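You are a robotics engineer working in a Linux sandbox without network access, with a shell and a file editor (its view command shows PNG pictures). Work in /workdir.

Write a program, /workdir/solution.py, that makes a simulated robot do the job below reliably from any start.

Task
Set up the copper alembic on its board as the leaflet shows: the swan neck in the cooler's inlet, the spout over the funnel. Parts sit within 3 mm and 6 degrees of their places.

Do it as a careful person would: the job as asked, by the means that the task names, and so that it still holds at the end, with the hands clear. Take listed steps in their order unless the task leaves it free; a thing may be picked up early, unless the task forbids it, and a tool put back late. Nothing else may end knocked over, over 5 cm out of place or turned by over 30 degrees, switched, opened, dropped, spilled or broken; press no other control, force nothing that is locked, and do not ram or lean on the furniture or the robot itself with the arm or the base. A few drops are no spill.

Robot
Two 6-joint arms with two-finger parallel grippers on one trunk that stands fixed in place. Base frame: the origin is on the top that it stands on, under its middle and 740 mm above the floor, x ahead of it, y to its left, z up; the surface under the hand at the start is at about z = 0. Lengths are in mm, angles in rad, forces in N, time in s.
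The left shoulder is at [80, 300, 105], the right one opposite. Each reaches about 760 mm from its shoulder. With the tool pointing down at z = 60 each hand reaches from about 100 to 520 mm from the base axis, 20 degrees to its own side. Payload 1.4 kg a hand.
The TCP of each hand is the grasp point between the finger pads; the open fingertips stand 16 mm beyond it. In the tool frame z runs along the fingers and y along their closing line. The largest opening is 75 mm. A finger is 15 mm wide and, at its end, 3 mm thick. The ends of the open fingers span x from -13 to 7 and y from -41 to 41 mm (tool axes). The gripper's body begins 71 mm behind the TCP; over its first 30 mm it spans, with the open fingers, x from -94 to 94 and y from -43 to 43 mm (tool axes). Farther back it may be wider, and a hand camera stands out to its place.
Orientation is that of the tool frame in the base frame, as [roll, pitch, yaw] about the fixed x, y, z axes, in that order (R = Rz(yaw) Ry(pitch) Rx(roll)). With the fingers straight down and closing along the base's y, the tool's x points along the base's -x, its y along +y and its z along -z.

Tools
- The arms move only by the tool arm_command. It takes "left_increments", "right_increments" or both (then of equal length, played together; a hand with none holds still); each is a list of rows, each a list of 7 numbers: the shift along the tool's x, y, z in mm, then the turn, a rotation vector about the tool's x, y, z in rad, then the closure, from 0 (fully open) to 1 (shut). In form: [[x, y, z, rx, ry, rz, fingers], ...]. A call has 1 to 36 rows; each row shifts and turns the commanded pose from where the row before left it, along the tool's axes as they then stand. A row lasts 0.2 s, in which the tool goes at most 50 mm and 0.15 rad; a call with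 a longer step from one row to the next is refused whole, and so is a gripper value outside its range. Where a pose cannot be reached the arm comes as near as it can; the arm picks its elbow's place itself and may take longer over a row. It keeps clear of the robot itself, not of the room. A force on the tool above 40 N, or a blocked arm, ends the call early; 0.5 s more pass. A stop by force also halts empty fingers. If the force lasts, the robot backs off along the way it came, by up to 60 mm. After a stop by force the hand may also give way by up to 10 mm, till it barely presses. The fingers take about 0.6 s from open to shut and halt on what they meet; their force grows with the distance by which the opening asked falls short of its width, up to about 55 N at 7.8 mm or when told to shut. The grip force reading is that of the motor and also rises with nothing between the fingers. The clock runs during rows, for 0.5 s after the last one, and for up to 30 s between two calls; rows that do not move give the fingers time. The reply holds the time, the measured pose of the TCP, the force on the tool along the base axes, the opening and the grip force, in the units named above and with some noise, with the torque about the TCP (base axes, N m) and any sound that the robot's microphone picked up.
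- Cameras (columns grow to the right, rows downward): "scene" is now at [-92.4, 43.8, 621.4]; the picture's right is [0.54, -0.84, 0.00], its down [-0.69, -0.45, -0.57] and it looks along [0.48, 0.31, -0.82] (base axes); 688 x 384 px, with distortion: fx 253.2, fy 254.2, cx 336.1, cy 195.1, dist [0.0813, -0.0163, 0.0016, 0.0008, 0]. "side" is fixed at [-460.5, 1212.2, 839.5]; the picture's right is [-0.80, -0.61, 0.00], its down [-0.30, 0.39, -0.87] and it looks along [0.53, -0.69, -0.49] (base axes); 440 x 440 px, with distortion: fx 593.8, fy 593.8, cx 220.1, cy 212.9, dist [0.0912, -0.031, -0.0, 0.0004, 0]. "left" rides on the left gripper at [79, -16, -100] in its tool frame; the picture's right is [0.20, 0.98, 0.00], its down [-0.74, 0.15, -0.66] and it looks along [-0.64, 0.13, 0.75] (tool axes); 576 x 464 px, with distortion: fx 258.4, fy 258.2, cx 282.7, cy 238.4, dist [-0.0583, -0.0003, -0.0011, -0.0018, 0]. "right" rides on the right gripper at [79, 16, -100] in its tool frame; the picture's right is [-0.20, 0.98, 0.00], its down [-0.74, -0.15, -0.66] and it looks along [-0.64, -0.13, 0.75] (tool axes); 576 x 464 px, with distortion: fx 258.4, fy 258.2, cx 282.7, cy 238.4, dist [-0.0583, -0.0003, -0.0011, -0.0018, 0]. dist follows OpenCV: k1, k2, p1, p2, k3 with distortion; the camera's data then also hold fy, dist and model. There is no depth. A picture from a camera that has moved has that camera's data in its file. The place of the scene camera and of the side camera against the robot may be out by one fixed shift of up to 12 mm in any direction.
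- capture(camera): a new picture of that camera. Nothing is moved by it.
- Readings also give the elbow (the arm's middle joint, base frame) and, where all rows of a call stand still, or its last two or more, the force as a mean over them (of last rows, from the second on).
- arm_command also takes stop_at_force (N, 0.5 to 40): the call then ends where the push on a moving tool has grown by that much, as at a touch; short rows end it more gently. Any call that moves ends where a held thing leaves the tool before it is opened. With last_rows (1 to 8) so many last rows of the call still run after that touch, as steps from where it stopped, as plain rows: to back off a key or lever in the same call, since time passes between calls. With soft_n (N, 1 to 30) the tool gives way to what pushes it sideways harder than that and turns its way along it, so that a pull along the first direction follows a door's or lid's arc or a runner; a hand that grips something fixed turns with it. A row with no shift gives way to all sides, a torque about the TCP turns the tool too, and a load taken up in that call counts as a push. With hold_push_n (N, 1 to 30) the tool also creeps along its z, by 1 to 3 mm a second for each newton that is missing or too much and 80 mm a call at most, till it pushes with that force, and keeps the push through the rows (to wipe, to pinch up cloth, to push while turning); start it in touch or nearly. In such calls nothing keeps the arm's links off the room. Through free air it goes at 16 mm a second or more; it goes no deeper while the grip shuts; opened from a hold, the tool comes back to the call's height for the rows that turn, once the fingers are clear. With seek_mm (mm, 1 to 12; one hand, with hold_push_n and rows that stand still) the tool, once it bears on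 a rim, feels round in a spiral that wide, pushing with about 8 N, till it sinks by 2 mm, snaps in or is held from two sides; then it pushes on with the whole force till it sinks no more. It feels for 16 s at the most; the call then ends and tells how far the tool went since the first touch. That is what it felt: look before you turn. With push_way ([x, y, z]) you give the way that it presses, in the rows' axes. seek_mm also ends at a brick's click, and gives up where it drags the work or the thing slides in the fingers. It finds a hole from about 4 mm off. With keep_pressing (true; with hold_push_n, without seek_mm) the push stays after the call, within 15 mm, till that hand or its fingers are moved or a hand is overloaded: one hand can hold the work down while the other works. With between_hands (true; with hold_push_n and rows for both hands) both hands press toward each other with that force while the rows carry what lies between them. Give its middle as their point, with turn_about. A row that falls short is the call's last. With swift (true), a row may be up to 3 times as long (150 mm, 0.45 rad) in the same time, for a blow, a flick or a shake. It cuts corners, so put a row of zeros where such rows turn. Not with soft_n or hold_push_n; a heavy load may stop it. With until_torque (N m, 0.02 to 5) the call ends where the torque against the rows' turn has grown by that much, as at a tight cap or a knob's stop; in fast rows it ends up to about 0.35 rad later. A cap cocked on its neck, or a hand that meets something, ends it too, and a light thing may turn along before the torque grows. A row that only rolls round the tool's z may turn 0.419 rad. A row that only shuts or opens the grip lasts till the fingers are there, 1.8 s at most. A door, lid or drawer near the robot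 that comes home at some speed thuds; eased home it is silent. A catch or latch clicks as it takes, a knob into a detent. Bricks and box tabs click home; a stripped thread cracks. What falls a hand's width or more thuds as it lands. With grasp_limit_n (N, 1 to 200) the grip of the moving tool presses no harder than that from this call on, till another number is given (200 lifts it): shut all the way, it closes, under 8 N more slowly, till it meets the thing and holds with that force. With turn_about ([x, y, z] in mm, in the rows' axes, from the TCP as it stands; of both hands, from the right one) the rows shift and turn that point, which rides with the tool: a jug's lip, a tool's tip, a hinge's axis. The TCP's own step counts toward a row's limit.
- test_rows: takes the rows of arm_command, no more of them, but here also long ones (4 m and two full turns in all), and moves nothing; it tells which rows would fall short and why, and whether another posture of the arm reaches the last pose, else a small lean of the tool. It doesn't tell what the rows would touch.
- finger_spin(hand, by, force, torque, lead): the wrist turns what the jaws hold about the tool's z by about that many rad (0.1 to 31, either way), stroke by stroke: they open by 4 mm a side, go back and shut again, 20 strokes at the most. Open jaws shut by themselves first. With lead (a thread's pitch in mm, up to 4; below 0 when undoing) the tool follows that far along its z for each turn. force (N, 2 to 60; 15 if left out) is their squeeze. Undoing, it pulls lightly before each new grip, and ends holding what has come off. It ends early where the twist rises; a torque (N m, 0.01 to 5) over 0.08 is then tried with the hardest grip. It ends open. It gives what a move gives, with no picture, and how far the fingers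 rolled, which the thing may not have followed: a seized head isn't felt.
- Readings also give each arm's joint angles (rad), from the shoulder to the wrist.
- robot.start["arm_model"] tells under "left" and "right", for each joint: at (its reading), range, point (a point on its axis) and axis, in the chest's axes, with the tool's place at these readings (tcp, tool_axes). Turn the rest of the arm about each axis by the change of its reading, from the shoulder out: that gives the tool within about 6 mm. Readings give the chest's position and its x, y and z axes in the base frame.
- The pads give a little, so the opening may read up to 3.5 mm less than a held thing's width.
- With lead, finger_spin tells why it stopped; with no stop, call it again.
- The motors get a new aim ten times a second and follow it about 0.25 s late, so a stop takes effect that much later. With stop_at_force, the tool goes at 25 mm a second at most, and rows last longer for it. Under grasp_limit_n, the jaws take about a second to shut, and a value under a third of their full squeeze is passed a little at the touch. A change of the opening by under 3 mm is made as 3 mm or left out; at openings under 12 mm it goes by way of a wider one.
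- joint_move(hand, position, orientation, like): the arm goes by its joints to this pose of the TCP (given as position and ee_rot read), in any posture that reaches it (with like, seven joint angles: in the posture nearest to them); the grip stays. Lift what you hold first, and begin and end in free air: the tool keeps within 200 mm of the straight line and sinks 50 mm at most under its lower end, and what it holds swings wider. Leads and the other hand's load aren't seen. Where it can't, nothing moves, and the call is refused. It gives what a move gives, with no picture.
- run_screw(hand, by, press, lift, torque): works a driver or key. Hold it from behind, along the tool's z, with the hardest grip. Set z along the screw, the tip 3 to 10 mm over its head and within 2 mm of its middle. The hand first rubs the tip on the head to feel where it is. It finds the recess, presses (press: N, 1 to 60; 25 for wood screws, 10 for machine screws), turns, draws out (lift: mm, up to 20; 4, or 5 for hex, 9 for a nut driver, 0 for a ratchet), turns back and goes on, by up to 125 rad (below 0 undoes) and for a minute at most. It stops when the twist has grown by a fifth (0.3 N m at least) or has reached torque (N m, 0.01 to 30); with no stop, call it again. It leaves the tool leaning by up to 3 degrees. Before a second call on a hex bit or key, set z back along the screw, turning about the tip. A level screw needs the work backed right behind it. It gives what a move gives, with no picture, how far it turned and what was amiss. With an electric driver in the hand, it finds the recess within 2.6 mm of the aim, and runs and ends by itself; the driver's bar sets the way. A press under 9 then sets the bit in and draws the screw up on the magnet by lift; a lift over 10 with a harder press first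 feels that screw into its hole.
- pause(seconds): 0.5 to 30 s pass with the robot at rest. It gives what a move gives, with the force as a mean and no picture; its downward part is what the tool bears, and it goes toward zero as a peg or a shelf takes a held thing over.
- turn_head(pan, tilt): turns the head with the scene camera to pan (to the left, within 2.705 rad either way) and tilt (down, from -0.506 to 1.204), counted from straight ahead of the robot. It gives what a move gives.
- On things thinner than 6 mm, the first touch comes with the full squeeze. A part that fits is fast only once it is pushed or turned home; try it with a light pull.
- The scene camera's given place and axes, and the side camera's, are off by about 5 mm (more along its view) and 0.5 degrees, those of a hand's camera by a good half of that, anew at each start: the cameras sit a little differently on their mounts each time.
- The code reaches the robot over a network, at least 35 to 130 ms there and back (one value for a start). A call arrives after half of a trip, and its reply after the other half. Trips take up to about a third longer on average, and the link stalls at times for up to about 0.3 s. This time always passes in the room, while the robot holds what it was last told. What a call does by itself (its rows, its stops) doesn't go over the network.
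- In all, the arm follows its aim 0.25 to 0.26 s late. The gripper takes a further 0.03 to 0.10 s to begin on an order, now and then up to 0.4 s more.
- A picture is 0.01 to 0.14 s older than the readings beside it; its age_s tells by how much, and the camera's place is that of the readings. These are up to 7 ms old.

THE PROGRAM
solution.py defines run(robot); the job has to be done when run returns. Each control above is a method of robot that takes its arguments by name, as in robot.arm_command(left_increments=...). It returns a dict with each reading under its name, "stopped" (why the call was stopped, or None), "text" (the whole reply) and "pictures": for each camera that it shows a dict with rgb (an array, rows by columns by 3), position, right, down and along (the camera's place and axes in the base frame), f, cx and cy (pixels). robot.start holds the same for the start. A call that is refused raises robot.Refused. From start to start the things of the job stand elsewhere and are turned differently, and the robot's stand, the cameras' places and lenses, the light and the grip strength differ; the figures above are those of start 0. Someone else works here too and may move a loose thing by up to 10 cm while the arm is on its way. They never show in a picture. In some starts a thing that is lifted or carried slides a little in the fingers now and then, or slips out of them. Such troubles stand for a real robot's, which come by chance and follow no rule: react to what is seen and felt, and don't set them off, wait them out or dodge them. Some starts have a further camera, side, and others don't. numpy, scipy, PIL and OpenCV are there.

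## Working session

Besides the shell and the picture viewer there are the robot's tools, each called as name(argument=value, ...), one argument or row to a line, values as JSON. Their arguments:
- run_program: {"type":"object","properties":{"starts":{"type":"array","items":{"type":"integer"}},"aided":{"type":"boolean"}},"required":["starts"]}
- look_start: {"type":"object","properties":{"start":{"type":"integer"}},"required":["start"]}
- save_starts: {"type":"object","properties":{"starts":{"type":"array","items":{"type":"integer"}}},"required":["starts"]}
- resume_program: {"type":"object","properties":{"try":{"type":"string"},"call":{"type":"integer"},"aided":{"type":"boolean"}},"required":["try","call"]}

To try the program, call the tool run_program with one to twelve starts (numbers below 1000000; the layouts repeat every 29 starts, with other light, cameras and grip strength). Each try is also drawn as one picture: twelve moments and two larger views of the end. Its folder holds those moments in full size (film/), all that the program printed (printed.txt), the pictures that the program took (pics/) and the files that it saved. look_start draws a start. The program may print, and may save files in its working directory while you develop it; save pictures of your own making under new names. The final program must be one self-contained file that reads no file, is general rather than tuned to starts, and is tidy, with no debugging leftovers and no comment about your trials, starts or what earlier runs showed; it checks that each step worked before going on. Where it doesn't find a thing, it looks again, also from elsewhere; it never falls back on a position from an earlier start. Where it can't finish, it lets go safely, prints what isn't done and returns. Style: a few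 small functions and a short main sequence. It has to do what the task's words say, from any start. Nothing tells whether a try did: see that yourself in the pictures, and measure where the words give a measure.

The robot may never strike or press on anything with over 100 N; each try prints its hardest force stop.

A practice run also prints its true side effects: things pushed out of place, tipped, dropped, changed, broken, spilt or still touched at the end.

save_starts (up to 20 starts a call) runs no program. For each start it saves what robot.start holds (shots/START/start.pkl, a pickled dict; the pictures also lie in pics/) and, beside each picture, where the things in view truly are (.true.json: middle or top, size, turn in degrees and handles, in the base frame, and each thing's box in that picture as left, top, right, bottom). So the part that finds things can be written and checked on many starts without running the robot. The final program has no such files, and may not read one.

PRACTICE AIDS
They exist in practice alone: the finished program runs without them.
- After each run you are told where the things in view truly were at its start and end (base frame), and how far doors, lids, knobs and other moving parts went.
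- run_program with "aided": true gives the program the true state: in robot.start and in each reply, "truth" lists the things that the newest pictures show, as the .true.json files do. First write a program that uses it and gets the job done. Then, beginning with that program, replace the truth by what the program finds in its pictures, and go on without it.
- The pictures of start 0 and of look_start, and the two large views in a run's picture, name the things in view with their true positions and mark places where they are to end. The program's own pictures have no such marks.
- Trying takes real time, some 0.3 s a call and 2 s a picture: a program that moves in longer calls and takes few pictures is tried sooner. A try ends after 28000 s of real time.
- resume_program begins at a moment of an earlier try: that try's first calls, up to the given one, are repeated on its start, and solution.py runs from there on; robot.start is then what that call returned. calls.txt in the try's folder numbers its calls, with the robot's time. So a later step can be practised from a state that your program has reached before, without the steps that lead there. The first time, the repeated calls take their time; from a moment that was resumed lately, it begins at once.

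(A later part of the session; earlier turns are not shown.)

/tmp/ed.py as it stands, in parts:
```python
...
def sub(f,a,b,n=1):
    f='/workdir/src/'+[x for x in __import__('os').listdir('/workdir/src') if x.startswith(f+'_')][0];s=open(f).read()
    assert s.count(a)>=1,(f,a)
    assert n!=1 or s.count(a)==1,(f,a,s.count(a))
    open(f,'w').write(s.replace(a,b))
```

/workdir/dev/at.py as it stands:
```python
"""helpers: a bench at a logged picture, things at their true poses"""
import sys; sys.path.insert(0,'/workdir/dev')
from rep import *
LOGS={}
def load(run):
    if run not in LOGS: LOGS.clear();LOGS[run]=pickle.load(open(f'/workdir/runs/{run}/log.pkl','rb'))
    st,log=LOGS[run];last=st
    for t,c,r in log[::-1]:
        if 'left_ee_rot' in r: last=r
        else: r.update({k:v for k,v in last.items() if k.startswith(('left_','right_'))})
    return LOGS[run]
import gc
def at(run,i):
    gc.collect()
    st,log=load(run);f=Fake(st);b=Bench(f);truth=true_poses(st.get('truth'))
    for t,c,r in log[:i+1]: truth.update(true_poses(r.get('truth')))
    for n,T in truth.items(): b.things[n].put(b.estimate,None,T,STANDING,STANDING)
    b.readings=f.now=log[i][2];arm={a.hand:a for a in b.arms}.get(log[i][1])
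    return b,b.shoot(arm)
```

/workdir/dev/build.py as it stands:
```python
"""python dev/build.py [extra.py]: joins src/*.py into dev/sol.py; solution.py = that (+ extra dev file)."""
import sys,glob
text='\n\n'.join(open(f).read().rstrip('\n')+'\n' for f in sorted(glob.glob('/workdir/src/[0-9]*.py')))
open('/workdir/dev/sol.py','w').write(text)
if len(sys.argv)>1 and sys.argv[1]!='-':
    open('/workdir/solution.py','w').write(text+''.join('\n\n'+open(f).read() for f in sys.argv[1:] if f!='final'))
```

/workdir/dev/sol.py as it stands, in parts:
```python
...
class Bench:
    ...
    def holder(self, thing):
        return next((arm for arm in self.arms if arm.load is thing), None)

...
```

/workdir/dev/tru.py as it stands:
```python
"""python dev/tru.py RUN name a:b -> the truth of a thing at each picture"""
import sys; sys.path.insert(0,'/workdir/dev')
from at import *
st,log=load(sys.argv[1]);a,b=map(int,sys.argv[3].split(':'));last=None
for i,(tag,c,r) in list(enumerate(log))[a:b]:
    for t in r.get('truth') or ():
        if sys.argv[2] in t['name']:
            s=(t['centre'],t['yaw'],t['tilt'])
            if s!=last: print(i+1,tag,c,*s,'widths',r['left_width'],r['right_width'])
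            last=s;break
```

```bash
cd /workdir && cat dev/ed.py && python - <<'E'
import sys; sys.path.insert(0,'dev')
from ed import sub
sub('08','''        match, expected, covariance = self.match(shot, thing, slip)
        if self.holder(thing) and match.count >= 25 and match.quality < .55:
            wider = self.match(shot, thing, 5)[0]
            match, slip = (wider, 5) if wider.quality > match.quality + .1 else (match, slip)
''','''        match, expected, covariance = self.match(shot, thing, .3 if self.holder(thing) and slip == 1 else slip)
        for wide in (1, 5) if self.holder(thing) and match.count >= 25 else ():
            wider = self.match(shot, thing, wide)[0] if match.quality < .6 else match
            if wider.quality > match.quality + max(.1, 18 / match.count):
                match, slip = wider, max(slip, wide)
''')
E
python dev/build.py && cat src/07_arm.py src/10_plan.py
```

```text
import re
def sub(f,a,b,n=1):
    f='/workdir/src/'+[x for x in __import__('os').listdir('/workdir/src') if x.startswith(f+'_')][0];s=open(f).read()
    assert s.count(a)>=1,(f,a)
    assert n!=1 or s.count(a)==1,(f,a,s.count(a))
    open(f,'w').write(s.replace(a,b))
# ---------------------------------------------------------------- moving an arm

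MARGIN, STANDOFF, RETREAT, PARTING = 24., 45., 26., 16.


class Blocked(Trouble):
    """The arm was stopped."""


class NoWay(Trouble):
    """There is no free way for the arm."""


def gaps(points, radii, obstacles, table=0.):
    """The least gap between each row of balls and the table or the (body, pose) pairs, up to 40."""
    gap = np.minimum(points[..., 2] - radii - table, 40)
    reach = np.broadcast_to(radii, gap.shape)
    for body, T in obstacles:
        near = norm(points - apply(T, body.middle)) - reach < body.radius + 40
        if near.any():
            gap[near] = np.minimum(gap[near], body.distance(apply(inv(T), points[near]), 40 + radii.max()) - reach[near])
    return gap.min(-1)


class Arm:
    """Poses are true poses of the tool over the table, as far as the estimate knows them; q are joint readings."""

    def __init__(self, bench, hand):
        self.bench, self.hand, self.tool = bench, hand, Tool(bench.estimate, hand)
        mount = inv(self.reading) @ Picture(bench.robot.start['pictures'][hand]).given
        self.camera = Place(bench.estimate, self.tool, mount, [3] * 3 + [.005] * 3)
        self.closure, self.load, self.grip, self.shunned = 0., None, None, []

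    @property
    def reading(self):
        turn = Rotation.from_euler('xyz', self.bench.readings[self.hand + '_ee_rot'])
        return pose(turn.as_matrix(), self.bench.readings[self.hand + '_position'])

    @property
    def q(self):
        return joint_angles(self.hand, self.reading)

    @property
    def pose(self):
        return self.tool.frames(self.q)[5]

    @property
    def width(self):
        return float(self.bench.readings[self.hand + '_width'])

    @property
    def give(self):
        """How far the joints' friction alone may leave the tool behind its command."""
        return 2 + norm(self.reading[:2, 3] - (60, 300 * SIDE[self.hand])) / 130

    def bearing(self, point):
        return np.arctan2(point[1] - 300 * SIDE[self.hand], point[0] - 60)

    def play(self, start, poses, **options):
        """Steps the command through poses given as they read, counted from `start`."""
        rows = [[*to_twist(inv(A) @ B).tolist(), self.closure] for A, B in zip([start, *poses], poses)]
        for i in range(0, len(rows), 36):
            self.bench.order('arm_command', **{self.hand + '_increments': rows[i:i + 36]}, **options)
            if self.bench.readings['stopped'] or 'out of reach' in self.bench.readings['text']:
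                raise Blocked(self.bench.readings['stopped'] or 'the arm fell short')

    def as_read(self, T):
        q = self.tool.readings(T)
        if slack(q) < -.02:
            raise NoWay('out of reach')
        return links(self.hand, q)[5]

    def make_sure_of(self, T):
        """Raises unless the robot says that it can go straight to a pose."""
        row = [*to_twist(inv(self.reading) @ self.as_read(T)).tolist(), self.closure]
        if 'fall short' in self.bench.robot.test_rows(**{self.hand + '_increments': [row]})['text']:
            raise NoWay('the arm cannot take that pose')

    def make_room(self, T):
        """Has the other arm, if it is idle, turn as far aside as this one needs at a pose."""
        other, balls = self.bench.other(self), self.balls(self.tool.readings(T), OPENING)
        stands = [other.q] + [np.r_[turn, PARKED[1:]] for turn in (0, -.7, -1.4)]
        room = [min(MARGIN + 8, *(gaps(*part, other.bodies(q), -np.inf) for part in balls)) for q in stands]
        if np.argmax(room) and not other.load:
            other.travel(stands[np.argmax(room)])

    @contextmanager
    def trying(self, T):
        """Makes room for a pose, and shuns the postures near it from now on if what is tried there goes wrong."""
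        self.shunned.append(self.tool.readings(T))
        self.make_room(T)
        yield
        self.shunned.pop()

    def glide(self, T, step=10., gain=1.):
        """Goes straight to a pose, or this share of the way."""
        start = self.reading
        way = to_twist(inv(start) @ self.as_read(T)) * gain
        self.play(start, between(start, start @ to_pose(way), 1 + int(max(norm(way[:3]) / step, norm(way[3:]) / .06))))

    def settle(self, T, tolerance, points):
        """Corrects the joints' friction until these points of the tool are where T has them, or something holds it back."""
        strain = np.zeros(3)
        for _ in range(12):
            before = apply(self.pose, points)
            error = apply(T, points) - before
            miss = norm(error * (1, 1, .5)).max()
            if norm(strain) > 1.5 * self.give or (miss < tolerance and norm(to_twist(inv(self.pose) @ T)[3:]) < .015):
                return
            gain = 1 if miss > 6 else .7
            self.glide(T, 6, gain)
            strain += (gain * error + before - apply(self.pose, points)).mean(0)

    def over(self, T):
        """Joint readings well above a pose; the tool leans if the wrist cannot keep it as it is."""
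        q = self.tool.readings(np.array([shift(z=height) @ T for height in (25, 15, 5, 0)]))
        q[:, 3] = np.clip(q[:, 3], q[:, 3] - .12, HIGHEST[3] - .04)
        return q[np.argmax(slack(q) > .03)]

    def set_fingers(self, width, **options):
        self.closure = float(np.clip(1 - width / OPENING, 0, 1))
        self.play(np.eye(4), [np.eye(4)] * 3, **options)

    def release(self):
        """Opens the fingers a little and draws them back."""
        self.set_fingers(min(OPENING, self.width + PARTING))
        self.load = None
        self.glide(self.pose @ shift(z=-RETREAT), 6)

    def balls(self, q, width):
        """The centres and radii of balls that cover the arm, and of those that cover the hand."""
        frames, hand = self.tool.frames(q), hand_balls(self.hand, round(width))
        arm = np.concatenate([apply(frames[link], balls[:, :3]) for link, balls in ARM_BALLS.items()], -2)
        return (arm, np.concatenate([balls[:, 3] for balls in ARM_BALLS.values()])), (apply(frames[5], hand[:, :3]), hand[:, 3])

    def clearance(self, q, obstacles, width=None, load=None):
        """The least gap at each row of joint readings; a load is a (body, pose in the hand) pair."""
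        if len(q) > 300:
            return np.concatenate([self.clearance(rows, obstacles, width, load) for rows in np.array_split(q, 1 + len(q) // 300)])
        (arm, hand), frames = self.balls(q, self.width if width is None else width), self.tool.frames(q)
        gap = np.min([gaps(*arm, obstacles + TRUNK[:1]), gaps(*hand, obstacles + TRUNK + GUARDS, self.bench.floor),
                      gaps(apply(inv(frames[1]), hand[0]), hand[1], [(ARM_GUARD, shift())], -np.inf)], axis=0)
        if load:
            points = apply(frames[5] @ load[1], load[0].skin)
            gap = np.minimum(gap, gaps(points, np.zeros(1), obstacles + TRUNK))
        return gap

    def bodies(self, q, width=None):
        """The arm at these joint readings as (body, pose) pairs."""
        frames, width = self.tool.frames(q), round(width or self.width)
        line = [frames[1][:3, 3], frames[2][:3, 3], apply(frames[2], (-62, 0, 0)), frames[3][:3, 3], frames[4][:3, 3]]
        wrist = [apply(frames[3], (-62, 0, 74)), frames[4][:3, 3]]
        return [(Body(Pipe('dark', 50, line), Pipe('dark', 64, line[1:3]), Pipe('dark', 44, wrist)), shift()),
                (hand_body(self.hand), frames[5]), (fingers(width), frames[5])]

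    def route(self, goal):
        """Joint readings between which the way is straight and free."""
        start, obstacles = self.q, self.bench.obstacles(self, self.load)
        load = self.load and (self.load.body, self.load.place.local())
        ends = np.array([start, goal])
        room = self.clearance(ends, obstacles, load=load)
        if room[1] < -3:
            raise NoWay('the place is taken')

        def upright(q):
            return (self.tool.frames(q)[5] @ load[1])[:, 2, 2] if load else np.ones(len(q))

        def free(a, b):
            q = np.linspace(a, b, 2 + int(np.abs(b - a).max() / .03))
            needed = np.minimum(margin, (room - 3 + 50 * norm((q[:, None] - ends)[..., :3])).min(1))
            return (slack(q).min() > min(.1, slack(ends).min() - .01) and upright(q).min() > upright(ends).min() - tipping
                    and (self.clearance(q, obstacles, load=load) > needed).all())

        for margin, tipping in ((MARGIN, .2), (.65 * MARGIN, .5)):
            if way := connection(start, goal, free):
                return shortened(way, free)
        raise NoWay('no free way')

    def travel(self, goal):
        """Goes to joint readings by a free way."""
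        way = self.route(goal)
        for a, b in zip(way, way[1:]):
            fine = links(self.hand, np.linspace(a, b, 21))[5]
            steps = np.array([to_twist(inv(A) @ B) for A, B in zip(fine, fine[1:])]) * 20
            count = 2 + int(max(norm(steps[:, :3]).max() / 36, norm(steps[:, 3:]).max() / .11))
            share = np.r_[.25, 1:count, count - .25, count] / count
            self.play(self.reading, links(self.hand, a + np.outer(share, b - a))[5])
            if norm(self.reading[:3, 3] - fine[-1, :3, 3]) > 2 * MARGIN:
                raise Blocked('the arm fell short')


def connection(start, goal, free):
    """Grows a tree of free ways from either end until they meet; None if they do not."""
    if free(start, goal):
        return [start, goal]
    trees = [[start]], [[goal]]
    for attempt in range(1200):
        if attempt % 2:
            smaller = min(trees, key=len)
            middle, reach = smaller[RANDOM.integers(len(smaller))][-1], .25
        else:
            middle, reach = start + np.clip(RANDOM.uniform(-.3, 1.3), 0, 1) * (goal - start), min(.6, .15 + attempt / 200)
        via = middle + (RANDOM.normal(size=6) - (0, .8, .5, -.8, 0, 0)) * RANDOM.uniform(.03, reach)
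        if not free(via, via):
            continue
        nearest = [sorted(tree, key=lambda way: norm(way[-1] - via))[:3] for tree in trees]
        ways = [next((way for way in near if free(way[-1], via)), None) for near in nearest]
        if all(ways):
            return ways[0] + [via] + ways[1][::-1]
        for tree, way in zip(trees, ways):
            tree += [way + [via]] if way else []
    return None


def shortened(way, free):
    for i in range(len(way) - 2, 0, -1):
        if free(way[i - 1], way[i + 1]):
            del way[i]
    return way
# ---------------------------------------------------------------- choosing a grasp

TILTS, ALL_TILTS, TURNS = np.radians(np.r_[-35:42:7, 42:63:3.5, 63:99:7]), np.radians(np.r_[-180:180:10]), 36
PAD = np.array([-2.5, 0, 3])


@dataclass
class Plan:
    """An arm, its grip and grasp, and the part's turn about its own axis at the goal. The goal is the seat, unless there is
    a spot: a pose on the table, or in the air if the other hand then takes the part over."""
    merit: float
    arm: Arm
    grip: Grip
    grasp: np.ndarray
    turn: float = 0.
    spot: np.ndarray = None
    then: 'Plan' = None


def seat_of(bench, thing):
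    """A part's place: on its support as that stands, drawn a little toward its true place, and turned as the board is."""
    board, kind, true = bench.pose(bench.things['board']), thing.kind, np.zeros(3)
    position = apply(bench.pose(bench.things[kind.support]), kind.seat)
    while kind.support:
        true, kind = true + kind.seat, KINDS[kind.support]
    pull = (apply(board, true) - position) * (1, 1, 0)
    return pose(board[:3, :3], position + unit(pull) * min(norm(pull), .5))


class Grasps:
    """An arm's poses in a part's frame, a row for each grip and tilt and a column for each turn about the part's axis."""

    def __init__(self, bench, arm, thing, grips, poses):
        self.bench, self.arm, self.thing, self.grips = bench, arm, thing, grips
        self.poses = spin('z', np.arange(TURNS) * 2 * np.pi / TURNS) @ np.array(poses)[:, None]
        self.free, self.steps = np.ones(self.poses.shape[:2], bool), range(0, TURNS, TURNS // (thing.kind.symmetry or TURNS))

    @classmethod
    def possible(cls, bench, arm, thing, fallen=False):
        """All grasps that the part's own shape leaves room for. Of the usual ones, a turn points straight to the seat."""
        seat, kind = seat_of(bench, thing), thing.kind
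        straight = spin('z', 0 if fallen else arm.bearing(seat[:3, 3]) - heading(seat))
        ways = product(kind.grips + kind.holds, ALL_TILTS, (0, 6)) if fallen else product(kind.grips, TILTS, (0,))
        rows = [(grip, straight @ shift(0, grip.y, grip.z) @ spin('x', grip.roll) @ aim(0., tilt) @ shift(*-PAD - (0, 0, shallow)))
                for grip, tilt, shallow in ways]
        grasps = cls(bench, arm, thing, *zip(*rows))
        for grip, poses, free in zip(grasps.grips, grasps.poses, grasps.free):
            poses = poses[:TURNS if kind.symmetry else 1]
            pads = [(x, side * grip.width / 2, z) for side in (1, -1) for x, z in ((-2.5, -4), (-2.5, 3), (1, 11), (-9, 3), (6, 3))]
            free &= thing.body.distance(apply(poses, pads)).reshape(-1, 2, 5).min(2).max(1) < 3
            for width, back in ((grip.width + 8, 0), (grip.opening, 0), (grip.opening, 14), (grip.opening, 28)):
                balls = hand_balls(arm.hand, round(width))
                free &= (thing.body.distance(apply(poses @ shift(z=-back), balls[:, :3]), 36) - balls[:, 3]).min(-1) > 1
        return grasps

    def merits(self, T, rise, standoff):
        """How good each grasp is for taking or leaving the part at pose T; 0 if it is impossible."""
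        tools, obstacles, merit = T @ self.poses, self.bench.bodies(self.thing), np.zeros(self.free.shape)
        q = self.arm.tool.readings(np.array([tools, tools @ shift(z=-standoff), shift(z=rise) @ tools]))
        room, (least_room, least_gap) = slack(q).min(0), (.015, .5) if self.arm.load is self.thing else (.04, 2)
        for grip in set(self.grips):
            good = self.free & (room > least_room) & np.array([[other is grip] for other in self.grips])
            if good.any():
                gap = self.arm.clearance(q[:, good].reshape(-1, 6), obstacles, grip.opening).reshape(3, -1)
                gap = np.min([gap[0], gap[1] - 2, gap[2] - 2], axis=0)
                awkward = .5 * np.abs(lean(tools[good] @ spin('y', np.pi)) - .45) + .15 * norm(q[0, good, 4:] - (np.pi / 2, 0))
                ease = (gap > least_gap) * np.clip(gap / 22, 0, 1) * np.minimum(room[good] / .3, 1)
                merit[good] = grip.merit * np.sqrt(ease) * np.exp(-awkward)
        for shunned in self.arm.shunned:
            merit *= 1 - .85 * np.exp(-(norm(q[0] - shunned) / .4) ** 2)
        return merit

    def turned(self, merit):
        """The merits for each turn that the part's symmetry leaves free."""
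        return np.array([np.roll(merit, -step, -1) for step in self.steps])

    def pairing(self, taking, leaving, spot=None):
        """The grasp that serves best at both ends."""
        merit = np.sqrt(taking * self.turned(leaving))
        step, row, column = np.unravel_index(merit.argmax(), merit.shape)
        return Plan(merit.max(), self.arm, self.grips[row], self.poses[row, column], self.steps[step] * 2 * np.pi / TURNS, spot)

    def draw(self, merit, count):
        """Grasps drawn by lot, the better the likelier: their merits, grips and poses."""
        rows, columns = np.divmod(RANDOM.choice(merit.size, count, p=merit.ravel() / merit.sum()), TURNS)
        return merit[rows, columns], np.array(self.grips)[rows], self.poses[rows, columns]


def spare_spots(bench, thing):
    """Poses in which a part could stand free on the table, between the other things."""
    spread = [bench.pose(other)[1, 3] for other in bench.known() if other.kind.support] + [-250, 100]
    x, y = RANDOM.uniform(140, 480, 300), RANDOM.uniform(min(spread), max(spread), 300)
    poses = np.array([shift(*spot) for spot in zip(x, y)]) @ spin('z', RANDOM.uniform(-np.pi, np.pi, 300)) @ thing.kind.stances[0]
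    shadow = apply(poses, thing.body.skin) * (1, 1, 0) + (0, 0, 15)
    return list(poses[gaps(shadow, np.zeros(1), bench.bodies(thing) + TRUNK, -np.inf) > 28])


def hands_gap(arm, poses, stages, other, other_width):
    """The gap between a hand at these poses in the other's frame and that hand, over some (opening, way back) stages."""
    obstacles = [(hand_body(other.hand), np.eye(4)), (fingers(other_width), np.eye(4))]
    balls = np.vstack([hand_balls(arm.hand, round(width)) - (0, 0, back, 0) for width, back in stages])
    return gaps(apply(poses, balls[:, :3]), balls[:, 3], obstacles, -np.inf)


def meetings(giving, giving_merit, taking, taking_merit, pairs=2000, count=20000):
    """Plans by which one hand holds a part up and the other takes it over."""
    giver, taker, things = giving.arm, taking.arm, giving.bench.bodies(giving.thing)
    (merit, grips, grasps), (next_merit, next_grips, next_grasps) = giving.draw(giving_merit, pairs), taking.draw(taking_merit, pairs)
    apart, gap = inv(grasps) @ next_grasps, np.zeros(pairs)
    for grip, next_grip in product(set(grips), set(next_grips)):
        these = (grips == grip) & (next_grips == next_grip)
        coming = [(next_grip.opening, STANDOFF), (next_grip.opening, 20), (next_grip.opening, 0), (next_grip.width, 0)]
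        going = [(grip.width + PARTING, 0), (grip.width + PARTING, RETREAT)]
        gap[these] = np.minimum(hands_gap(taker, apart[these], coming, giver, grip.width),
                                hands_gap(giver, inv(apart[these]), going, taker, next_grip.width))
    if gap.max() < 4:
        return
    pair = RANDOM.choice(np.flatnonzero(gap >= 4), count)
    tools = aim(-SIDE[giver.hand] * RANDOM.uniform(0, 1.8, count), RANDOM.uniform(.1, 2, count)) @ spin('z', RANDOM.uniform(-2, 2, count))
    tools[:, :3, 3] = RANDOM.uniform((200, -150, 150), (420, 150, 360), (count, 3))
    q = giver.tool.readings(tools[:, None] @ [shift(), shift(z=-RETREAT)])
    next_q = taker.tool.readings((tools @ apart[pair])[:, None] @ [shift(), shift(z=-20), shift(z=-STANDOFF)])
    room = np.minimum(slack(q).min(1), slack(next_q).min(1))
    merit = np.sqrt(merit * next_merit * np.clip(gap / 12, 0, 1))[pair] * (room > .1) * np.clip(room / .3, 0, 1)
    for i in np.argsort(-merit)[:min(200, np.count_nonzero(merit))]:
        grip, grasp, onward = grips[pair[i]], grasps[pair[i]], Plan(0., taker, next_grips[pair[i]], next_grasps[pair[i]])
        if (taker.clearance(next_q[i], giver.bodies(q[i, 0], grip.width), onward.grip.opening).min() > 3
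                and giver.clearance(q[i], things, grip.width, (giving.thing.body, inv(grasp))).min() > MARGIN
                and taker.clearance(next_q[i], things, onward.grip.opening).min() > MARGIN):
            yield Plan(.4 * merit[i], giver, grip, grasp, 0., tools[i] @ inv(grasp), onward)


def plan_carry(bench, thing, spots=()):
    """The best way to bring a part to its seat, or else to a spot or to the other hand, from where there is a good way."""
    def rated(choices, *where):
        return [grasps.merits(*where) for grasps in choices]

    def best(choices, taking, leaving, spot=None):
        return max((grasps.pairing(*ends, spot) for grasps, *ends in zip(choices, taking, leaving)), key=lambda plan: plan.merit)

    holder, goal = bench.holder(thing), (seat_of(bench, thing), thing.kind.depth + 7, RETREAT)
    now = later = [Grasps.possible(bench, arm, thing) for arm in bench.arms]
    if holder:
        now = [Grasps(bench, holder, thing, [holder.grip], [inv(thing.place.local())])]
    elif has_fallen(bench.pose(thing)):
        now = [Grasps.possible(bench, arm, thing, fallen=True) for arm in bench.arms]
    here, seat = [np.eye(1, TURNS)] if holder else rated(now, bench.pose(thing), thing.kind.depth + 14, STANDOFF), rated(later, *goal)
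    plan = best(now, here, seat if now is later else rated(now, *goal))
    enough = (.17 if holder else .44) * (np.max(here) * np.max(seat)) ** .25
    for spot in [*spots, *spare_spots(bench, thing)[:30 if holder or now is later else 4]] if thing.kind.stances else ():
        if plan.merit >= enough:
            break
        there = rated(later, spot, 30, STANDOFF)
        first = best(now, here, there if now is later else rated(now, spot, 30, RETREAT), spot)
        first.merit = .55 * np.sqrt(first.merit * best(later, there, seat).merit)
        plan = max(plan, first, key=lambda plan: plan.merit)
    for giving, merit in zip(now, here):
        other = giving.arm is bench.arms[0]
        onward = np.maximum(later[other].turned(seat[other]).max(0), .1 * later[other].free * np.max(seat, axis=(0, 2))[:, None])
        if plan.merit < enough / 2 and merit.any() and onward.any():
            plan = max([plan, *islice(meetings(giving, merit, later[other], onward), 1)], key=lambda plan: plan.merit)
    if not plan.merit:
        raise NoWay(f'no grasp brings the {thing.name} to its place')
    return plan
```

```bash
cd /workdir && python dev/build.py dev/watch.py && cat dev/watch.py && wc -l solution.py
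```

```text
# dev-only helpers
import pickle,time
np.set_printoptions(suppress=True,linewidth=200,precision=1)
TRUE={'still board':'board','spirit burner':'burner','burner tripod':'tripod','copper pot':'pot','herb sieve':'sieve','herb column':'column','cooler pillar':'pillar','receiver bottle':'bottle','small funnel':'funnel','coil cooler':'cooler','swan neck helmet':'helmet','still thermometer':'thermometer','leaflet':'leaflet','helmet rest':'helmet rest','glass rest':'glass rest'}
MIDDLE={'cooler':(0,-15.8,50),'helmet':(60,0,26.5)}
def true_poses(truth):
    out={}
    for t in truth or ():
        n=TRUE.get(t['name'])
        if t['name']=='stepped side' and t['tilt']==0: out['other kit']=shift(430,t['centre'][1])
        if n is None or n in out: continue
        if n=='leaflet' and t['centre'][1]>560: continue
        m=MIDDLE.get(n,(0,0,t['size'][2]/2))
        T=shift(*t['centre'])@spin('z',np.radians(t['yaw']))@spin('y',-np.radians(t['tilt'])*(n=='helmet'))@shift(*-np.array(m,float))
        if t['tilt']==0: T[2,3]=t['foot_top_z'][0]+13*(n=='helmet')
        out[n]=T@spin('z',np.pi/2) if n=='leaflet' else T
    return out
class Spy:
    """wraps the robot; logs pictures and keeps the newest truth"""
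    def __init__(s,robot): s.r=robot; s.start=robot.start; s.Refused=robot.Refused; s.log=[]; s.all=[]; s.last=dict(robot.start); s.truth=true_poses(robot.start.get('truth')); s.tag=''; s.calls=0
    def __getattr__(s,name):
        def call(**k):
            try: r=getattr(s.r,name)(**k)
            except s.Refused as e: s.all.append((name,str(e)));raise
            s.calls+=1;s.all.append((name,{a:b for a,b in r.items() if a not in('arm_model','truth','pictures')}))
            if r.get('truth'): s.truth.update(true_poses(r['truth']))
            if name=='capture': s.log.append((s.tag,k['camera'],{a:b for a,b in {**s.last,**r}.items() if a not in('text','arm_model')}))
            elif name=='test_rows':
                if 'fall short' in r['text']: print('   [%d test]'%s.calls,r['text'][30:260])
            else:
                s.last=r;odd=[l for l in r['text'].split('\n') if not l.startswith(('clock','left_','right_','chest','head','truth','left joints','right joints'))]
                if odd and any(odd): print('   [%d %s]'%(s.calls,s.tag),' | '.join(odd)[:260])
            return r
        return call
    def save(s): pickle.dump((s.start,s.log),open('log.pkl','wb'));pickle.dump(s.all,open('all.pkl','wb'))

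import traceback
def show(T): return to_twist(T)*(1,1,1,57.3,57.3,57.3)
TRACE=[]
def note(*a): TRACE.append(' '.join(map(str,a)))
def hook(owner,name,before=None,after=None):
    f=owner[name] if isinstance(owner,dict) else getattr(owner,name)
    def g(*a,**k):
        if before: before(*a)
        r=f(*a,**k)
        if after: after(r,*a)
        return r
    owner.__setitem__(name,g) if isinstance(owner,dict) else setattr(owner,name,g)
_run=run
def run(robot):
    spy=Spy(robot);G=globals();t0=time.time();spy.tag='survey'
    def tag(s): spy.tag=s;note('--',s,'call',spy.calls,'pic',len(spy.log))
    hook(G,'take',lambda b,t,p:(tag('take '+t.name),note('   plan',p.arm.hand,'merit %.2f tilt %.0f'%(p.merit,np.degrees(lean(p.grasp@spin('y',np.pi)))),p.grip,p.spot is not None)))
    hook(G,'set_down',lambda b,p:(tag('put '+p.arm.load.name),note('   plan merit %.2f'%p.merit,p.spot is not None)))
    hook(G,'recover',lambda b,t:tag('recover %s'%t))
    hook(G,'seek',lambda b,t,*a:tag('seek '+t.name))
    hook(G,'hand_over',lambda b,p:(tag('handover '+p.arm.load.name),note('   plan merit %.2f'%p.merit,p.spot[:3,3])))
    hook(Bench,'loosen',lambda b,shot,t,slip,turn=None:(slip>1 or turn is not None) and note('      loosen',t.name,slip,'' if turn is None else 'turn %.0f'%np.degrees(heading(turn)),'pic',len(spy.log)))
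    hook(Search,'best',None,lambda g,s:note('   guess %.0f'%g.evidence,None if g.T is None else show(g.T)[[0,1,2,5]],'on',g.parent and g.parent.name))
    hook(Landing,'look',None,lambda r,s:s.arm.load and note('   side %.2f height %.2f'%s.offset(),len(s.watchers)))
    hook(Landing,'let_go',lambda s:note('   release side %.2f height %.2f'%s.offset(),'force',s.bench.readings[s.arm.hand+'_wrist_force']))
    def matched(r,b,shot,t,slip=1):
        if r[0].count>20 and (r[0].quality<.42 or slip>1): note('      weak',t.name,'%d %.2f'%(r[0].count,r[0].quality),'slip',slip,'pic',len(spy.log))
    hook(Bench,'match',None,matched)
    def done(r,b,t):
        tr=spy.truth;on_support(b,t) and note('   seated?',t.installed,'turn %.1f'%np.degrees(heading(inv(seat_of(b,t))@b.pose(t))),show(inv(seat_of(b,t))@b.pose(t))[:3]) if not t.installed else note('   DONE',t.name,'est',show(inv(seat_of(b,t))@b.pose(t))[:5],'true',(inv(tr['board'])@tr[t.name])[:3,3] if t.name in tr and 'board' in tr else '','%.0fs'%(time.time()-t0),'unknowns',b.estimate.used)
    hook(G,'work_on',None,done)
    try: _run(spy)
    except Exception: print(traceback.format_exc()[-900:])
    finally:
        print('calls',spy.calls,'pics',len(spy.log),'%.0fs'%(time.time()-t0),'cpu %.0f'%time.process_time(),__import__('resource').getrusage(0).ru_maxrss//1024,'MB');open('trace.txt','w').write('\n'.join(TRACE)+'\n');spy.save()
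2059 solution.py
```

run_program(
  starts=[201,222,211,218,227,226],
  aided=true,
)

```text
start 201: the program ran to its end; ended at 1335 s after 810 calls; force stops 0; side effects: none; picture: runs/034_start201/film.png
truly, at the start (base frame, mm): still board middle [292.0, 189.0, 12.0], turned -40.0 degrees; spirit burner middle [124.0, 391.0, 26.0], turned -110.0 degrees; burner tripod middle [343.0, 420.0, 40.0], turned -165.0 degrees; copper pot middle [50.0, 547.0, 46.0], turned 99.0 degrees; herb sieve middle [164.0, 638.0, 21.0], turned -59.0 degrees; herb column middle [528.0, 549.0, 31.0], turned 109.0 degrees; cooler pillar middle [377.0, -163.0, 84.0], turned -88.0 degrees; receiver bottle middle [69.0, -133.0, 30.0], turned 143.0 degrees; small funnel middle [230.0, -7.0, 42.0], turned -95.0 degrees; coil cooler middle [284.0, -168.0, 50.0], turned -179.0 degrees; swan neck helmet middle [540.0, -145.0, 30.0], turned -75.0 degrees; still thermometer middle [225.0, -66.0, 58.0], turned -95.0 degrees; leaflet middle [558.0, 203.0, 133.0], turned -90.0 degrees; helmet rest middle [375.0, -108.0, 20.0], turned -88.0 degrees; glass rest middle [228.0, -37.0, 20.0], turned -95.0 degrees; stepped side middle [430.0, 715.0, 92.0], turned 180.0 degrees
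truly, at the end (base frame, mm): still board middle [292.0, 189.0, 12.0], turned -40.0 degrees; spirit burner middle [252.0, 249.0, 41.0], turned 172.0 degrees; burner tripod middle [252.0, 250.0, 51.0], turned -160.0 degrees; copper pot middle [252.0, 249.0, 129.0], turned -9.0 degrees; herb sieve middle [252.0, 249.0, 180.0], turned -149.0 degrees; herb column middle [252.0, 249.0, 197.0], turned 40.0 degrees; cooler pillar middle [363.0, 155.0, 67.0], turned -48.0 degrees; receiver bottle middle [324.0, 112.0, 45.0], turned -55.0 degrees; small funnel middle [324.0, 112.0, 77.0], turned -101.0 degrees; coil cooler middle [352.0, 144.0, 163.0], turned -44.0 degrees; swan neck helmet middle [299.0, 211.0, 240.0], turned -39.0 degrees; still thermometer middle [251.0, 249.0, 298.0], turned -39.0 degrees
burner: the burner is not seen
   [74 put burner] stopped in row 5 (left hand): the held thing left the tool; the commanded pose is now the measured one
burner: stopped in row 5 (left hand): the held thing left the tool; the commanded pose is now the measured one
burner: the burner is not seen
The alembic is set up.
calls 810 pics 197 1454s cpu 348 362 MB

start 222: the program ran to its end; ended at 1125 s after 755 calls; force stops 0; side effects: none; picture: runs/034_start222/film.png
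truly, at the start (base frame, mm): still board middle [373.0, -78.0, 12.0], turned 93.0 degrees; spirit burner middle [121.0, 117.0, 26.0], turned 128.0 degrees; burner tripod middle [354.0, 133.0, 40.0], turned -89.0 degrees; copper pot middle [270.0, 255.0, 46.0], turned -174.0 degrees; herb sieve middle [252.0, 109.0, 21.0], turned -12.0 degrees; herb column middle [498.0, 220.0, 31.0], turned -59.0 degrees; cooler pillar middle [412.0, -409.0, 84.0], turned -94.0 degrees; receiver bottle middle [299.0, -526.0, 30.0], turned 26.0 degrees; small funnel middle [315.0, -326.0, 42.0], turned -124.0 degrees; coil cooler middle [185.0, -90.0, 50.0], turned 141.0 degrees; swan neck helmet middle [440.0, -365.0, 52.0], turned -69.0 degrees; still thermometer middle [281.0, -376.0, 58.0], turned -124.0 degrees; helmet rest middle [415.0, -354.0, 20.0], turned -94.0 degrees; glass rest middle [298.0, -351.0, 20.0], turned -124.0 degrees; stepped side middle [430.0, 415.0, 92.0], turned 180.0 degrees; stepped side middle [495.0, 415.0, 92.0], turned 180.0 degrees
truly, at the end (base frame, mm): still board middle [373.0, -78.0, 12.0], turned 93.0 degrees; spirit burner middle [356.0, -148.0, 41.0], turned 64.0 degrees; burner tripod middle [357.0, -150.0, 51.0], turned -147.0 degrees; copper pot middle [357.0, -150.0, 129.0], turned 150.0 degrees; herb column middle [358.0, -149.0, 197.0], turned -97.0 degrees; cooler pillar middle [349.0, -5.0, 67.0], turned -29.0 degrees; receiver bottle middle [405.0, -1.0, 45.0], turned 80.0 degrees; small funnel middle [405.0, -1.0, 77.0], turned -76.0 degrees; coil cooler middle [364.0, -3.0, 163.0], turned 96.0 degrees; swan neck helmet middle [354.0, -89.0, 240.0], turned 94.0 degrees; still thermometer middle [357.0, -149.0, 298.0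], turned -46.0 degrees; glass rest middle [298.0, -351.0, 20.0], turned -124.0 degrees; stepped side middle [430.0, 415.0, 92.0], turned 180.0 degrees
The alembic is set up.
calls 755 pics 191 1404s cpu 294 346 MB

start 211: the program ran to its end; ended at 1324 s after 830 calls; force stops 0; side effects: none; picture: runs/034_start211/film.png
truly, at the start (base frame, mm): still board middle [263.0, -337.0, 12.0], turned 0.0 degrees; spirit burner middle [81.0, -124.0, 26.0], turned 104.0 degrees; burner tripod middle [360.0, -29.0, 40.0], turned -129.0 degrees; copper pot middle [114.0, 118.0, 46.0], turned 62.0 degrees; herb sieve middle [329.0, 102.0, 21.0], turned -21.0 degrees; herb column middle [308.0, -184.0, 31.0], turned -38.0 degrees; cooler pillar middle [467.0, -643.0, 84.0], turned -83.0 degrees; receiver bottle middle [329.0, -509.0, 30.0], turned -122.0 degrees; small funnel middle [219.0, -532.0, 42.0], turned -78.0 degrees; coil cooler middle [321.0, -683.0, 50.0], turned -162.0 degrees; swan neck helmet middle [486.0, -594.0, 52.0], turned -58.0 degrees; still thermometer middle [231.0, -590.0, 58.0], turned -78.0 degrees; essence phial middle [369.0, 275.0, 38.0], turned -90.0 degrees; essence phial middle [369.0, 335.0, 38.0], turned -90.0 degrees; essence phial middle [369.0, 215.0, 38.0], turned -90.0 degrees; essence phial middle [307.0, 275.0, 38.0], turned -90.0 degrees
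truly, at the end (base frame, mm): still board middle [263.0, -337.0, 12.0], turned 0.0 degrees; spirit burner middle [193.0, -317.0, 41.0], turned 24.0 degrees; burner tripod middle [194.0, -317.0, 51.0], turned -120.0 degrees; copper pot middle [193.0, -318.0, 129.0], turned -41.0 degrees; herb sieve middle [193.0, -318.0, 180.0], turned -91.0 degrees; herb column middle [193.0, -318.0, 197.0], turned -67.0 degrees; cooler pillar middle [338.0, -317.0, 67.0], turned -109.0 degrees; receiver bottle middle [338.0, -375.0, 45.0], turned -22.0 degrees; small funnel middle [338.0, -374.0, 77.0], turned -99.0 degrees; coil cooler middle [337.0, -332.0, 163.0], turned 1.0 degrees; swan neck helmet middle [254.0, -316.0, 240.0], turned 1.0 degrees; still thermometer middle [193.0, -317.0, 298.0], turned 88.0 degrees; essence phial middle [307.0, 275.0, 38.0], turned -90.0 degrees; essence phial middle [307.0, 335.0, 38.0], turned -90.0 degrees; essence phial middle [369.0, 275.0, 38.0], turned -90.0 degrees; essence phial middle [369.0, 335.0, 38.0], turned -90.0 degrees
The alembic is set up.
calls 830 pics 198 1517s cpu 329 411 MB

start 218: the program ran to its end; ended at 1059 s after 679 calls; force stops 0; side effects: none; picture: runs/034_start218/film.png
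truly, at the start (base frame, mm): still board middle [293.0, -206.0, 12.0], turned -5.0 degrees; spirit burner middle [48.0, -88.0, 26.0], turned -83.0 degrees; burner tripod middle [247.0, 23.0, 40.0], turned -117.0 degrees; copper pot middle [174.0, 164.0, 46.0], turned 81.0 degrees; herb sieve middle [486.0, 120.0, 21.0], turned 61.0 degrees; herb column middle [380.0, 54.0, 31.0], turned -47.0 degrees; cooler pillar middle [314.0, -480.0, 84.0], turned -108.0 degrees; receiver bottle middle [76.0, -440.0, 30.0], turned 9.0 degrees; small funnel middle [201.0, -366.0, 42.0], turned -88.0 degrees; coil cooler middle [121.0, -615.0, 50.0], turned -52.0 degrees; swan neck helmet middle [492.0, -656.0, 30.0], turned -38.0 degrees; still thermometer middle [204.0, -426.0, 58.0], turned -88.0 degrees; stepped side middle [430.0, 315.0, 92.0], turned 180.0 degrees; essence phial middle [369.0, 315.0, 38.0], turned -90.0 degrees; stepped side middle [495.0, 315.0, 92.0], turned 180.0 degrees; essence phial middle [307.0, 315.0, 38.0], turned -90.0 degrees
truly, at the end (base frame, mm): still board middle [293.0, -206.0, 12.0], turned -5.0 degrees; spirit burner middle [225.0, -179.0, 41.0], turned 72.0 degrees; burner tripod middle [225.0, -180.0, 51.0], turned -126.0 degrees; copper pot middle [225.0, -180.0, 129.0], turned 47.0 degrees; herb column middle [225.0, -180.0, 197.0], turned -83.0 degrees; cooler pillar middle [369.0, -194.0, 67.0], turned -37.0 degrees; receiver bottle middle [365.0, -250.0, 45.0], turned 16.0 degrees; small funnel middle [364.0, -250.0, 77.0], turned 25.0 degrees; coil cooler middle [366.0, -210.0, 163.0], turned -6.0 degrees; swan neck helmet middle [284.0, -186.0, 240.0], turned -5.0 degrees; still thermometer middle [225.0, -180.0,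 298.0], turned 22.0 degrees; stepped side middle [430.0, 315.0, 92.0], turned 180.0 degrees; essence phial middle [307.0, 315.0, 38.0], turned -90.0 degrees; essence phial middle [369.0, 315.0, 38.0], turned -90.0 degrees; essence phial middle [307.0, 375.0, 38.0], turned -90.0 degrees; essence phial middle [369.0, 375.0, 38.0], turned -90.0 degrees
The alembic is set up.
calls 679 pics 160 1320s cpu 281 390 MB

start 227: the program ran to its end; ended at 1190 s after 683 calls; force stops 0; side effects: none; picture: runs/034_start227/film.png
truly, at the start (base frame, mm): still board middle [279.0, -319.0, 12.0], turned 9.0 degrees; spirit burner middle [86.0, -117.0, 26.0], turned -63.0 degrees; burner tripod middle [265.0, -128.0, 40.0], turned -58.0 degrees; copper pot middle [261.0, 96.0, 46.0], turned -120.0 degrees; herb sieve middle [458.0, -1.0, 21.0], turned -176.0 degrees; herb column middle [435.0, -102.0, 31.0], turned -56.0 degrees; cooler pillar middle [404.0, -684.0, 84.0], turned -88.0 degrees; receiver bottle middle [250.0, -472.0, 30.0], turned -97.0 degrees; small funnel middle [155.0, -506.0, 42.0], turned -107.0 degrees; coil cooler middle [168.0, -675.0, 50.0], turned 141.0 degrees; swan neck helmet middle [407.0, -603.0, 30.0], turned -180.0 degrees; still thermometer middle [138.0, -564.0, 58.0], turned -107.0 degrees; essence phial middle [369.0, 275.0, 38.0], turned -90.0 degrees; essence phial middle [369.0, 335.0, 38.0], turned -90.0 degrees; essence phial middle [369.0, 215.0, 38.0], turned -90.0 degrees; essence phial middle [307.0, 275.0, 38.0], turned -90.0 degrees
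truly, at the end (base frame, mm): still board middle [279.0, -319.0, 12.0], turned 9.0 degrees; spirit burner middle [207.0, -311.0, 41.0], turned -104.0 degrees; burner tripod middle [207.0, -311.0, 51.0], turned -110.0 degrees; copper pot middle [207.0, -311.0, 129.0], turned 177.0 degrees; herb sieve middle [207.0, -310.0, 180.0], turned 153.0 degrees; herb column middle [207.0, -310.0, 197.0], turned -84.0 degrees; cooler pillar middle [350.0, -287.0, 67.0], turned -101.0 degrees; receiver bottle middle [359.0, -343.0, 45.0], turned 126.0 degrees; small funnel middle [359.0, -342.0, 77.0], turned -100.0 degrees; coil cooler middle [352.0, -302.0, 163.0], turned 10.0 degrees; swan neck helmet middle [266.0, -300.0, 240.0], turned 10.0 degrees; still thermometer middle [206.0, -311.0, 298.0], turned -30.0 degrees; essence phial middle [369.0, 275.0, 38.0], turned -90.0 degrees; essence phial middle [307.0, 275.0, 38.0], turned -90.0 degrees; essence phial middle [369.0, 335.0, 38.0], turned -90.0 degrees; stepped side middle [430.0, 215.0, 92.0], turned 180.0 degrees
   [568 put helmet] heard: thud | stopped in row 9 (right hand): the held thing left the tool; the commanded pose is now the measured one
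helmet: stopped in row 9 (right hand): the held thing left the tool; the commanded pose is now the measured one
The alembic is set up.
calls 683 pics 185 1422s cpu 339 379 MB

start 226: the program ran to its end; ended at 1166 s after 779 calls; force stops 0; side effects: none; picture: runs/034_start226/film.png
truly, at the start (base frame, mm): still board middle [333.0, 196.0, 12.0], turned -94.0 degrees; spirit burner middle [527.0, 569.0, 26.0], turned -99.0 degrees; burner tripod middle [315.0, 443.0, 40.0], turned -60.0 degrees; copper pot middle [102.0, 472.0, 46.0], turned -73.0 degrees; herb sieve middle [248.0, 573.0, 21.0], turned 111.0 degrees; herb column middle [354.0, 562.0, 31.0], turned -173.0 degrees; cooler pillar middle [402.0, -112.0, 84.0], turned -94.0 degrees; receiver bottle middle [183.0, 114.0, 30.0], turned 162.0 degrees; small funnel middle [180.0, 0.0, 42.0], turned -129.0 degrees; coil cooler middle [288.0, -216.0, 50.0], turned -28.0 degrees; swan neck helmet middle [496.0, -211.0, 30.0], turned -14.0 degrees; still thermometer middle [143.0, -47.0, 58.0], turned -129.0 degrees; leaflet middle [559.0, 254.0, 133.0], turned -91.0 degrees; helmet rest middle [406.0, -57.0, 20.0], turned -94.0 degrees; glass rest middle [161.0, -23.0, 20.0], turned -129.0 degrees; stepped side middle [430.0, 715.0, 92.0], turned 180.0 degrees
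truly, at the end (base frame, mm): still board middle [333.0, 196.0, 12.0], turned -94.0 degrees; spirit burner middle [358.0, 263.0, 41.0], turned -145.0 degrees; burner tripod middle [358.0, 263.0, 51.0], turned -95.0 degrees; copper pot middle [357.0, 264.0, 129.0], turned 175.0 degrees; herb column middle [358.0, 264.0, 197.0], turned 143.0 degrees; cooler pillar middle [347.0, 119.0, 67.0], turned -62.0 degrees; receiver bottle middle [290.0, 124.0, 45.0], turned 157.0 degrees; small funnel middle [291.0, 124.0, 77.0], turned -95.0 degrees; coil cooler middle [332.0, 121.0, 163.0], turned -94.0 degrees; swan neck helmet middle [354.0, 204.0, 240.0], turned -94.0 degrees; still thermometer middle [359.0, 264.0, 298.0], turned -45.0 degrees
The alembic is set up.
calls 779 pics 193 1378s cpu 303 340 MB
```

```bash
cd /workdir; for s in 201 222; do python dev/tru.py 034_start$s cooler 0:300 | tail -22; grep -A14 "put cooler" runs/034_start$s/trace.txt | head -40; done; grep -c loosen runs/034_*/trace.txt
```

```text
1 survey scene [377.0, -163.0, 84.0] -88.0 0 widths 75.0 75.0
117 take pillar right [375.0, -164.0, 109.0] -88.0 1 widths 66.5 30.8
118 put pillar right [364.0, 153.0, 117.0] -49.0 1 widths 66.5 30.5
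119 put pillar right [361.0, 156.0, 89.0] -48.0 1 widths 66.5 30.5
120 put pillar right [361.0, 156.0, 86.0] -48.0 0 widths 66.5 30.5
121 put pillar right [362.0, 156.0, 87.0] -48.0 1 widths 66.5 30.5
122 put pillar right [361.0, 155.0, 67.0] -48.0 1 widths 66.5 30.5
123 put pillar right [363.0, 156.0, 67.0] -48.0 0 widths 66.5 46.5
140 put bottle left [363.0, 155.0, 67.0] -48.0 0 widths 38.2 46.5
180 put helmet right [363.0, 156.0, 67.0] -48.0 0 widths 73.0 19.8
181 put helmet right [363.0, 155.0, 67.0] -48.0 0 widths 73.0 35.8
-- put cooler call 640 pic 161
   plan merit 0.89 False
      weak cooler 435 0.55 slip 3 pic 163
      weak cooler 122 0.58 slip 3 pic 163
      weak cooler 436 0.55 slip 5 pic 163
      weak cooler 121 0.57 slip 5 pic 163
   side 10.58 height 42.28 2
      weak cooler 437 0.56 slip 3 pic 165
      weak cooler 102 0.54 slip 3 pic 165
      weak cooler 435 0.56 slip 5 pic 165
      weak cooler 102 0.54 slip 5 pic 165
   side 0.79 height 16.96 2
      weak cooler 435 0.55 slip 3 pic 167
      weak cooler 99 0.55 slip 3 pic 167
      weak cooler 435 0.55 slip 5 pic 167
1 survey scene [412.0, -409.0, 84.0] -94.0 0 widths 75.1 75.1
93 take pillar right [410.0, -408.0, 110.0] -94.0 1 widths 67.1 30.6
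94 put pillar right [348.0, -3.0, 115.0] -29.0 0 widths 67.1 30.6
96 put pillar right [347.0, -5.0, 84.0] -29.0 0 widths 67.1 30.6
98 put pillar right [348.0, -5.0, 68.0] -29.0 0 widths 67.1 30.6
100 put pillar right [349.0, -5.0, 67.0] -29.0 0 widths 67.1 46.6
-- put cooler call 522 pic 139
   plan merit 0.99 False
      weak cooler 303 0.59 slip 3 pic 141
      weak cooler 175 0.63 slip 3 pic 141
      weak cooler 302 0.59 slip 5 pic 141
   side 2.45 height 45.47 2
      weak cooler 304 0.60 slip 3 pic 143
      weak cooler 210 0.61 slip 3 pic 143
   side 1.42 height 15.36 2
      weak cooler 305 0.61 slip 3 pic 145
      weak cooler 210 0.63 slip 3 pic 145
   side 0.78 height 16.47 2
      weak cooler 304 0.60 slip 3 pic 147
      weak cooler 247 0.61 slip 3 pic 147
   side 1.34 height 0.33 2
runs/034_start201/trace.txt:0
runs/034_start211/trace.txt:0
runs/034_start218/trace.txt:0
runs/034_start222/trace.txt:0
runs/034_start226/trace.txt:0
runs/034_start227/trace.txt:0
```

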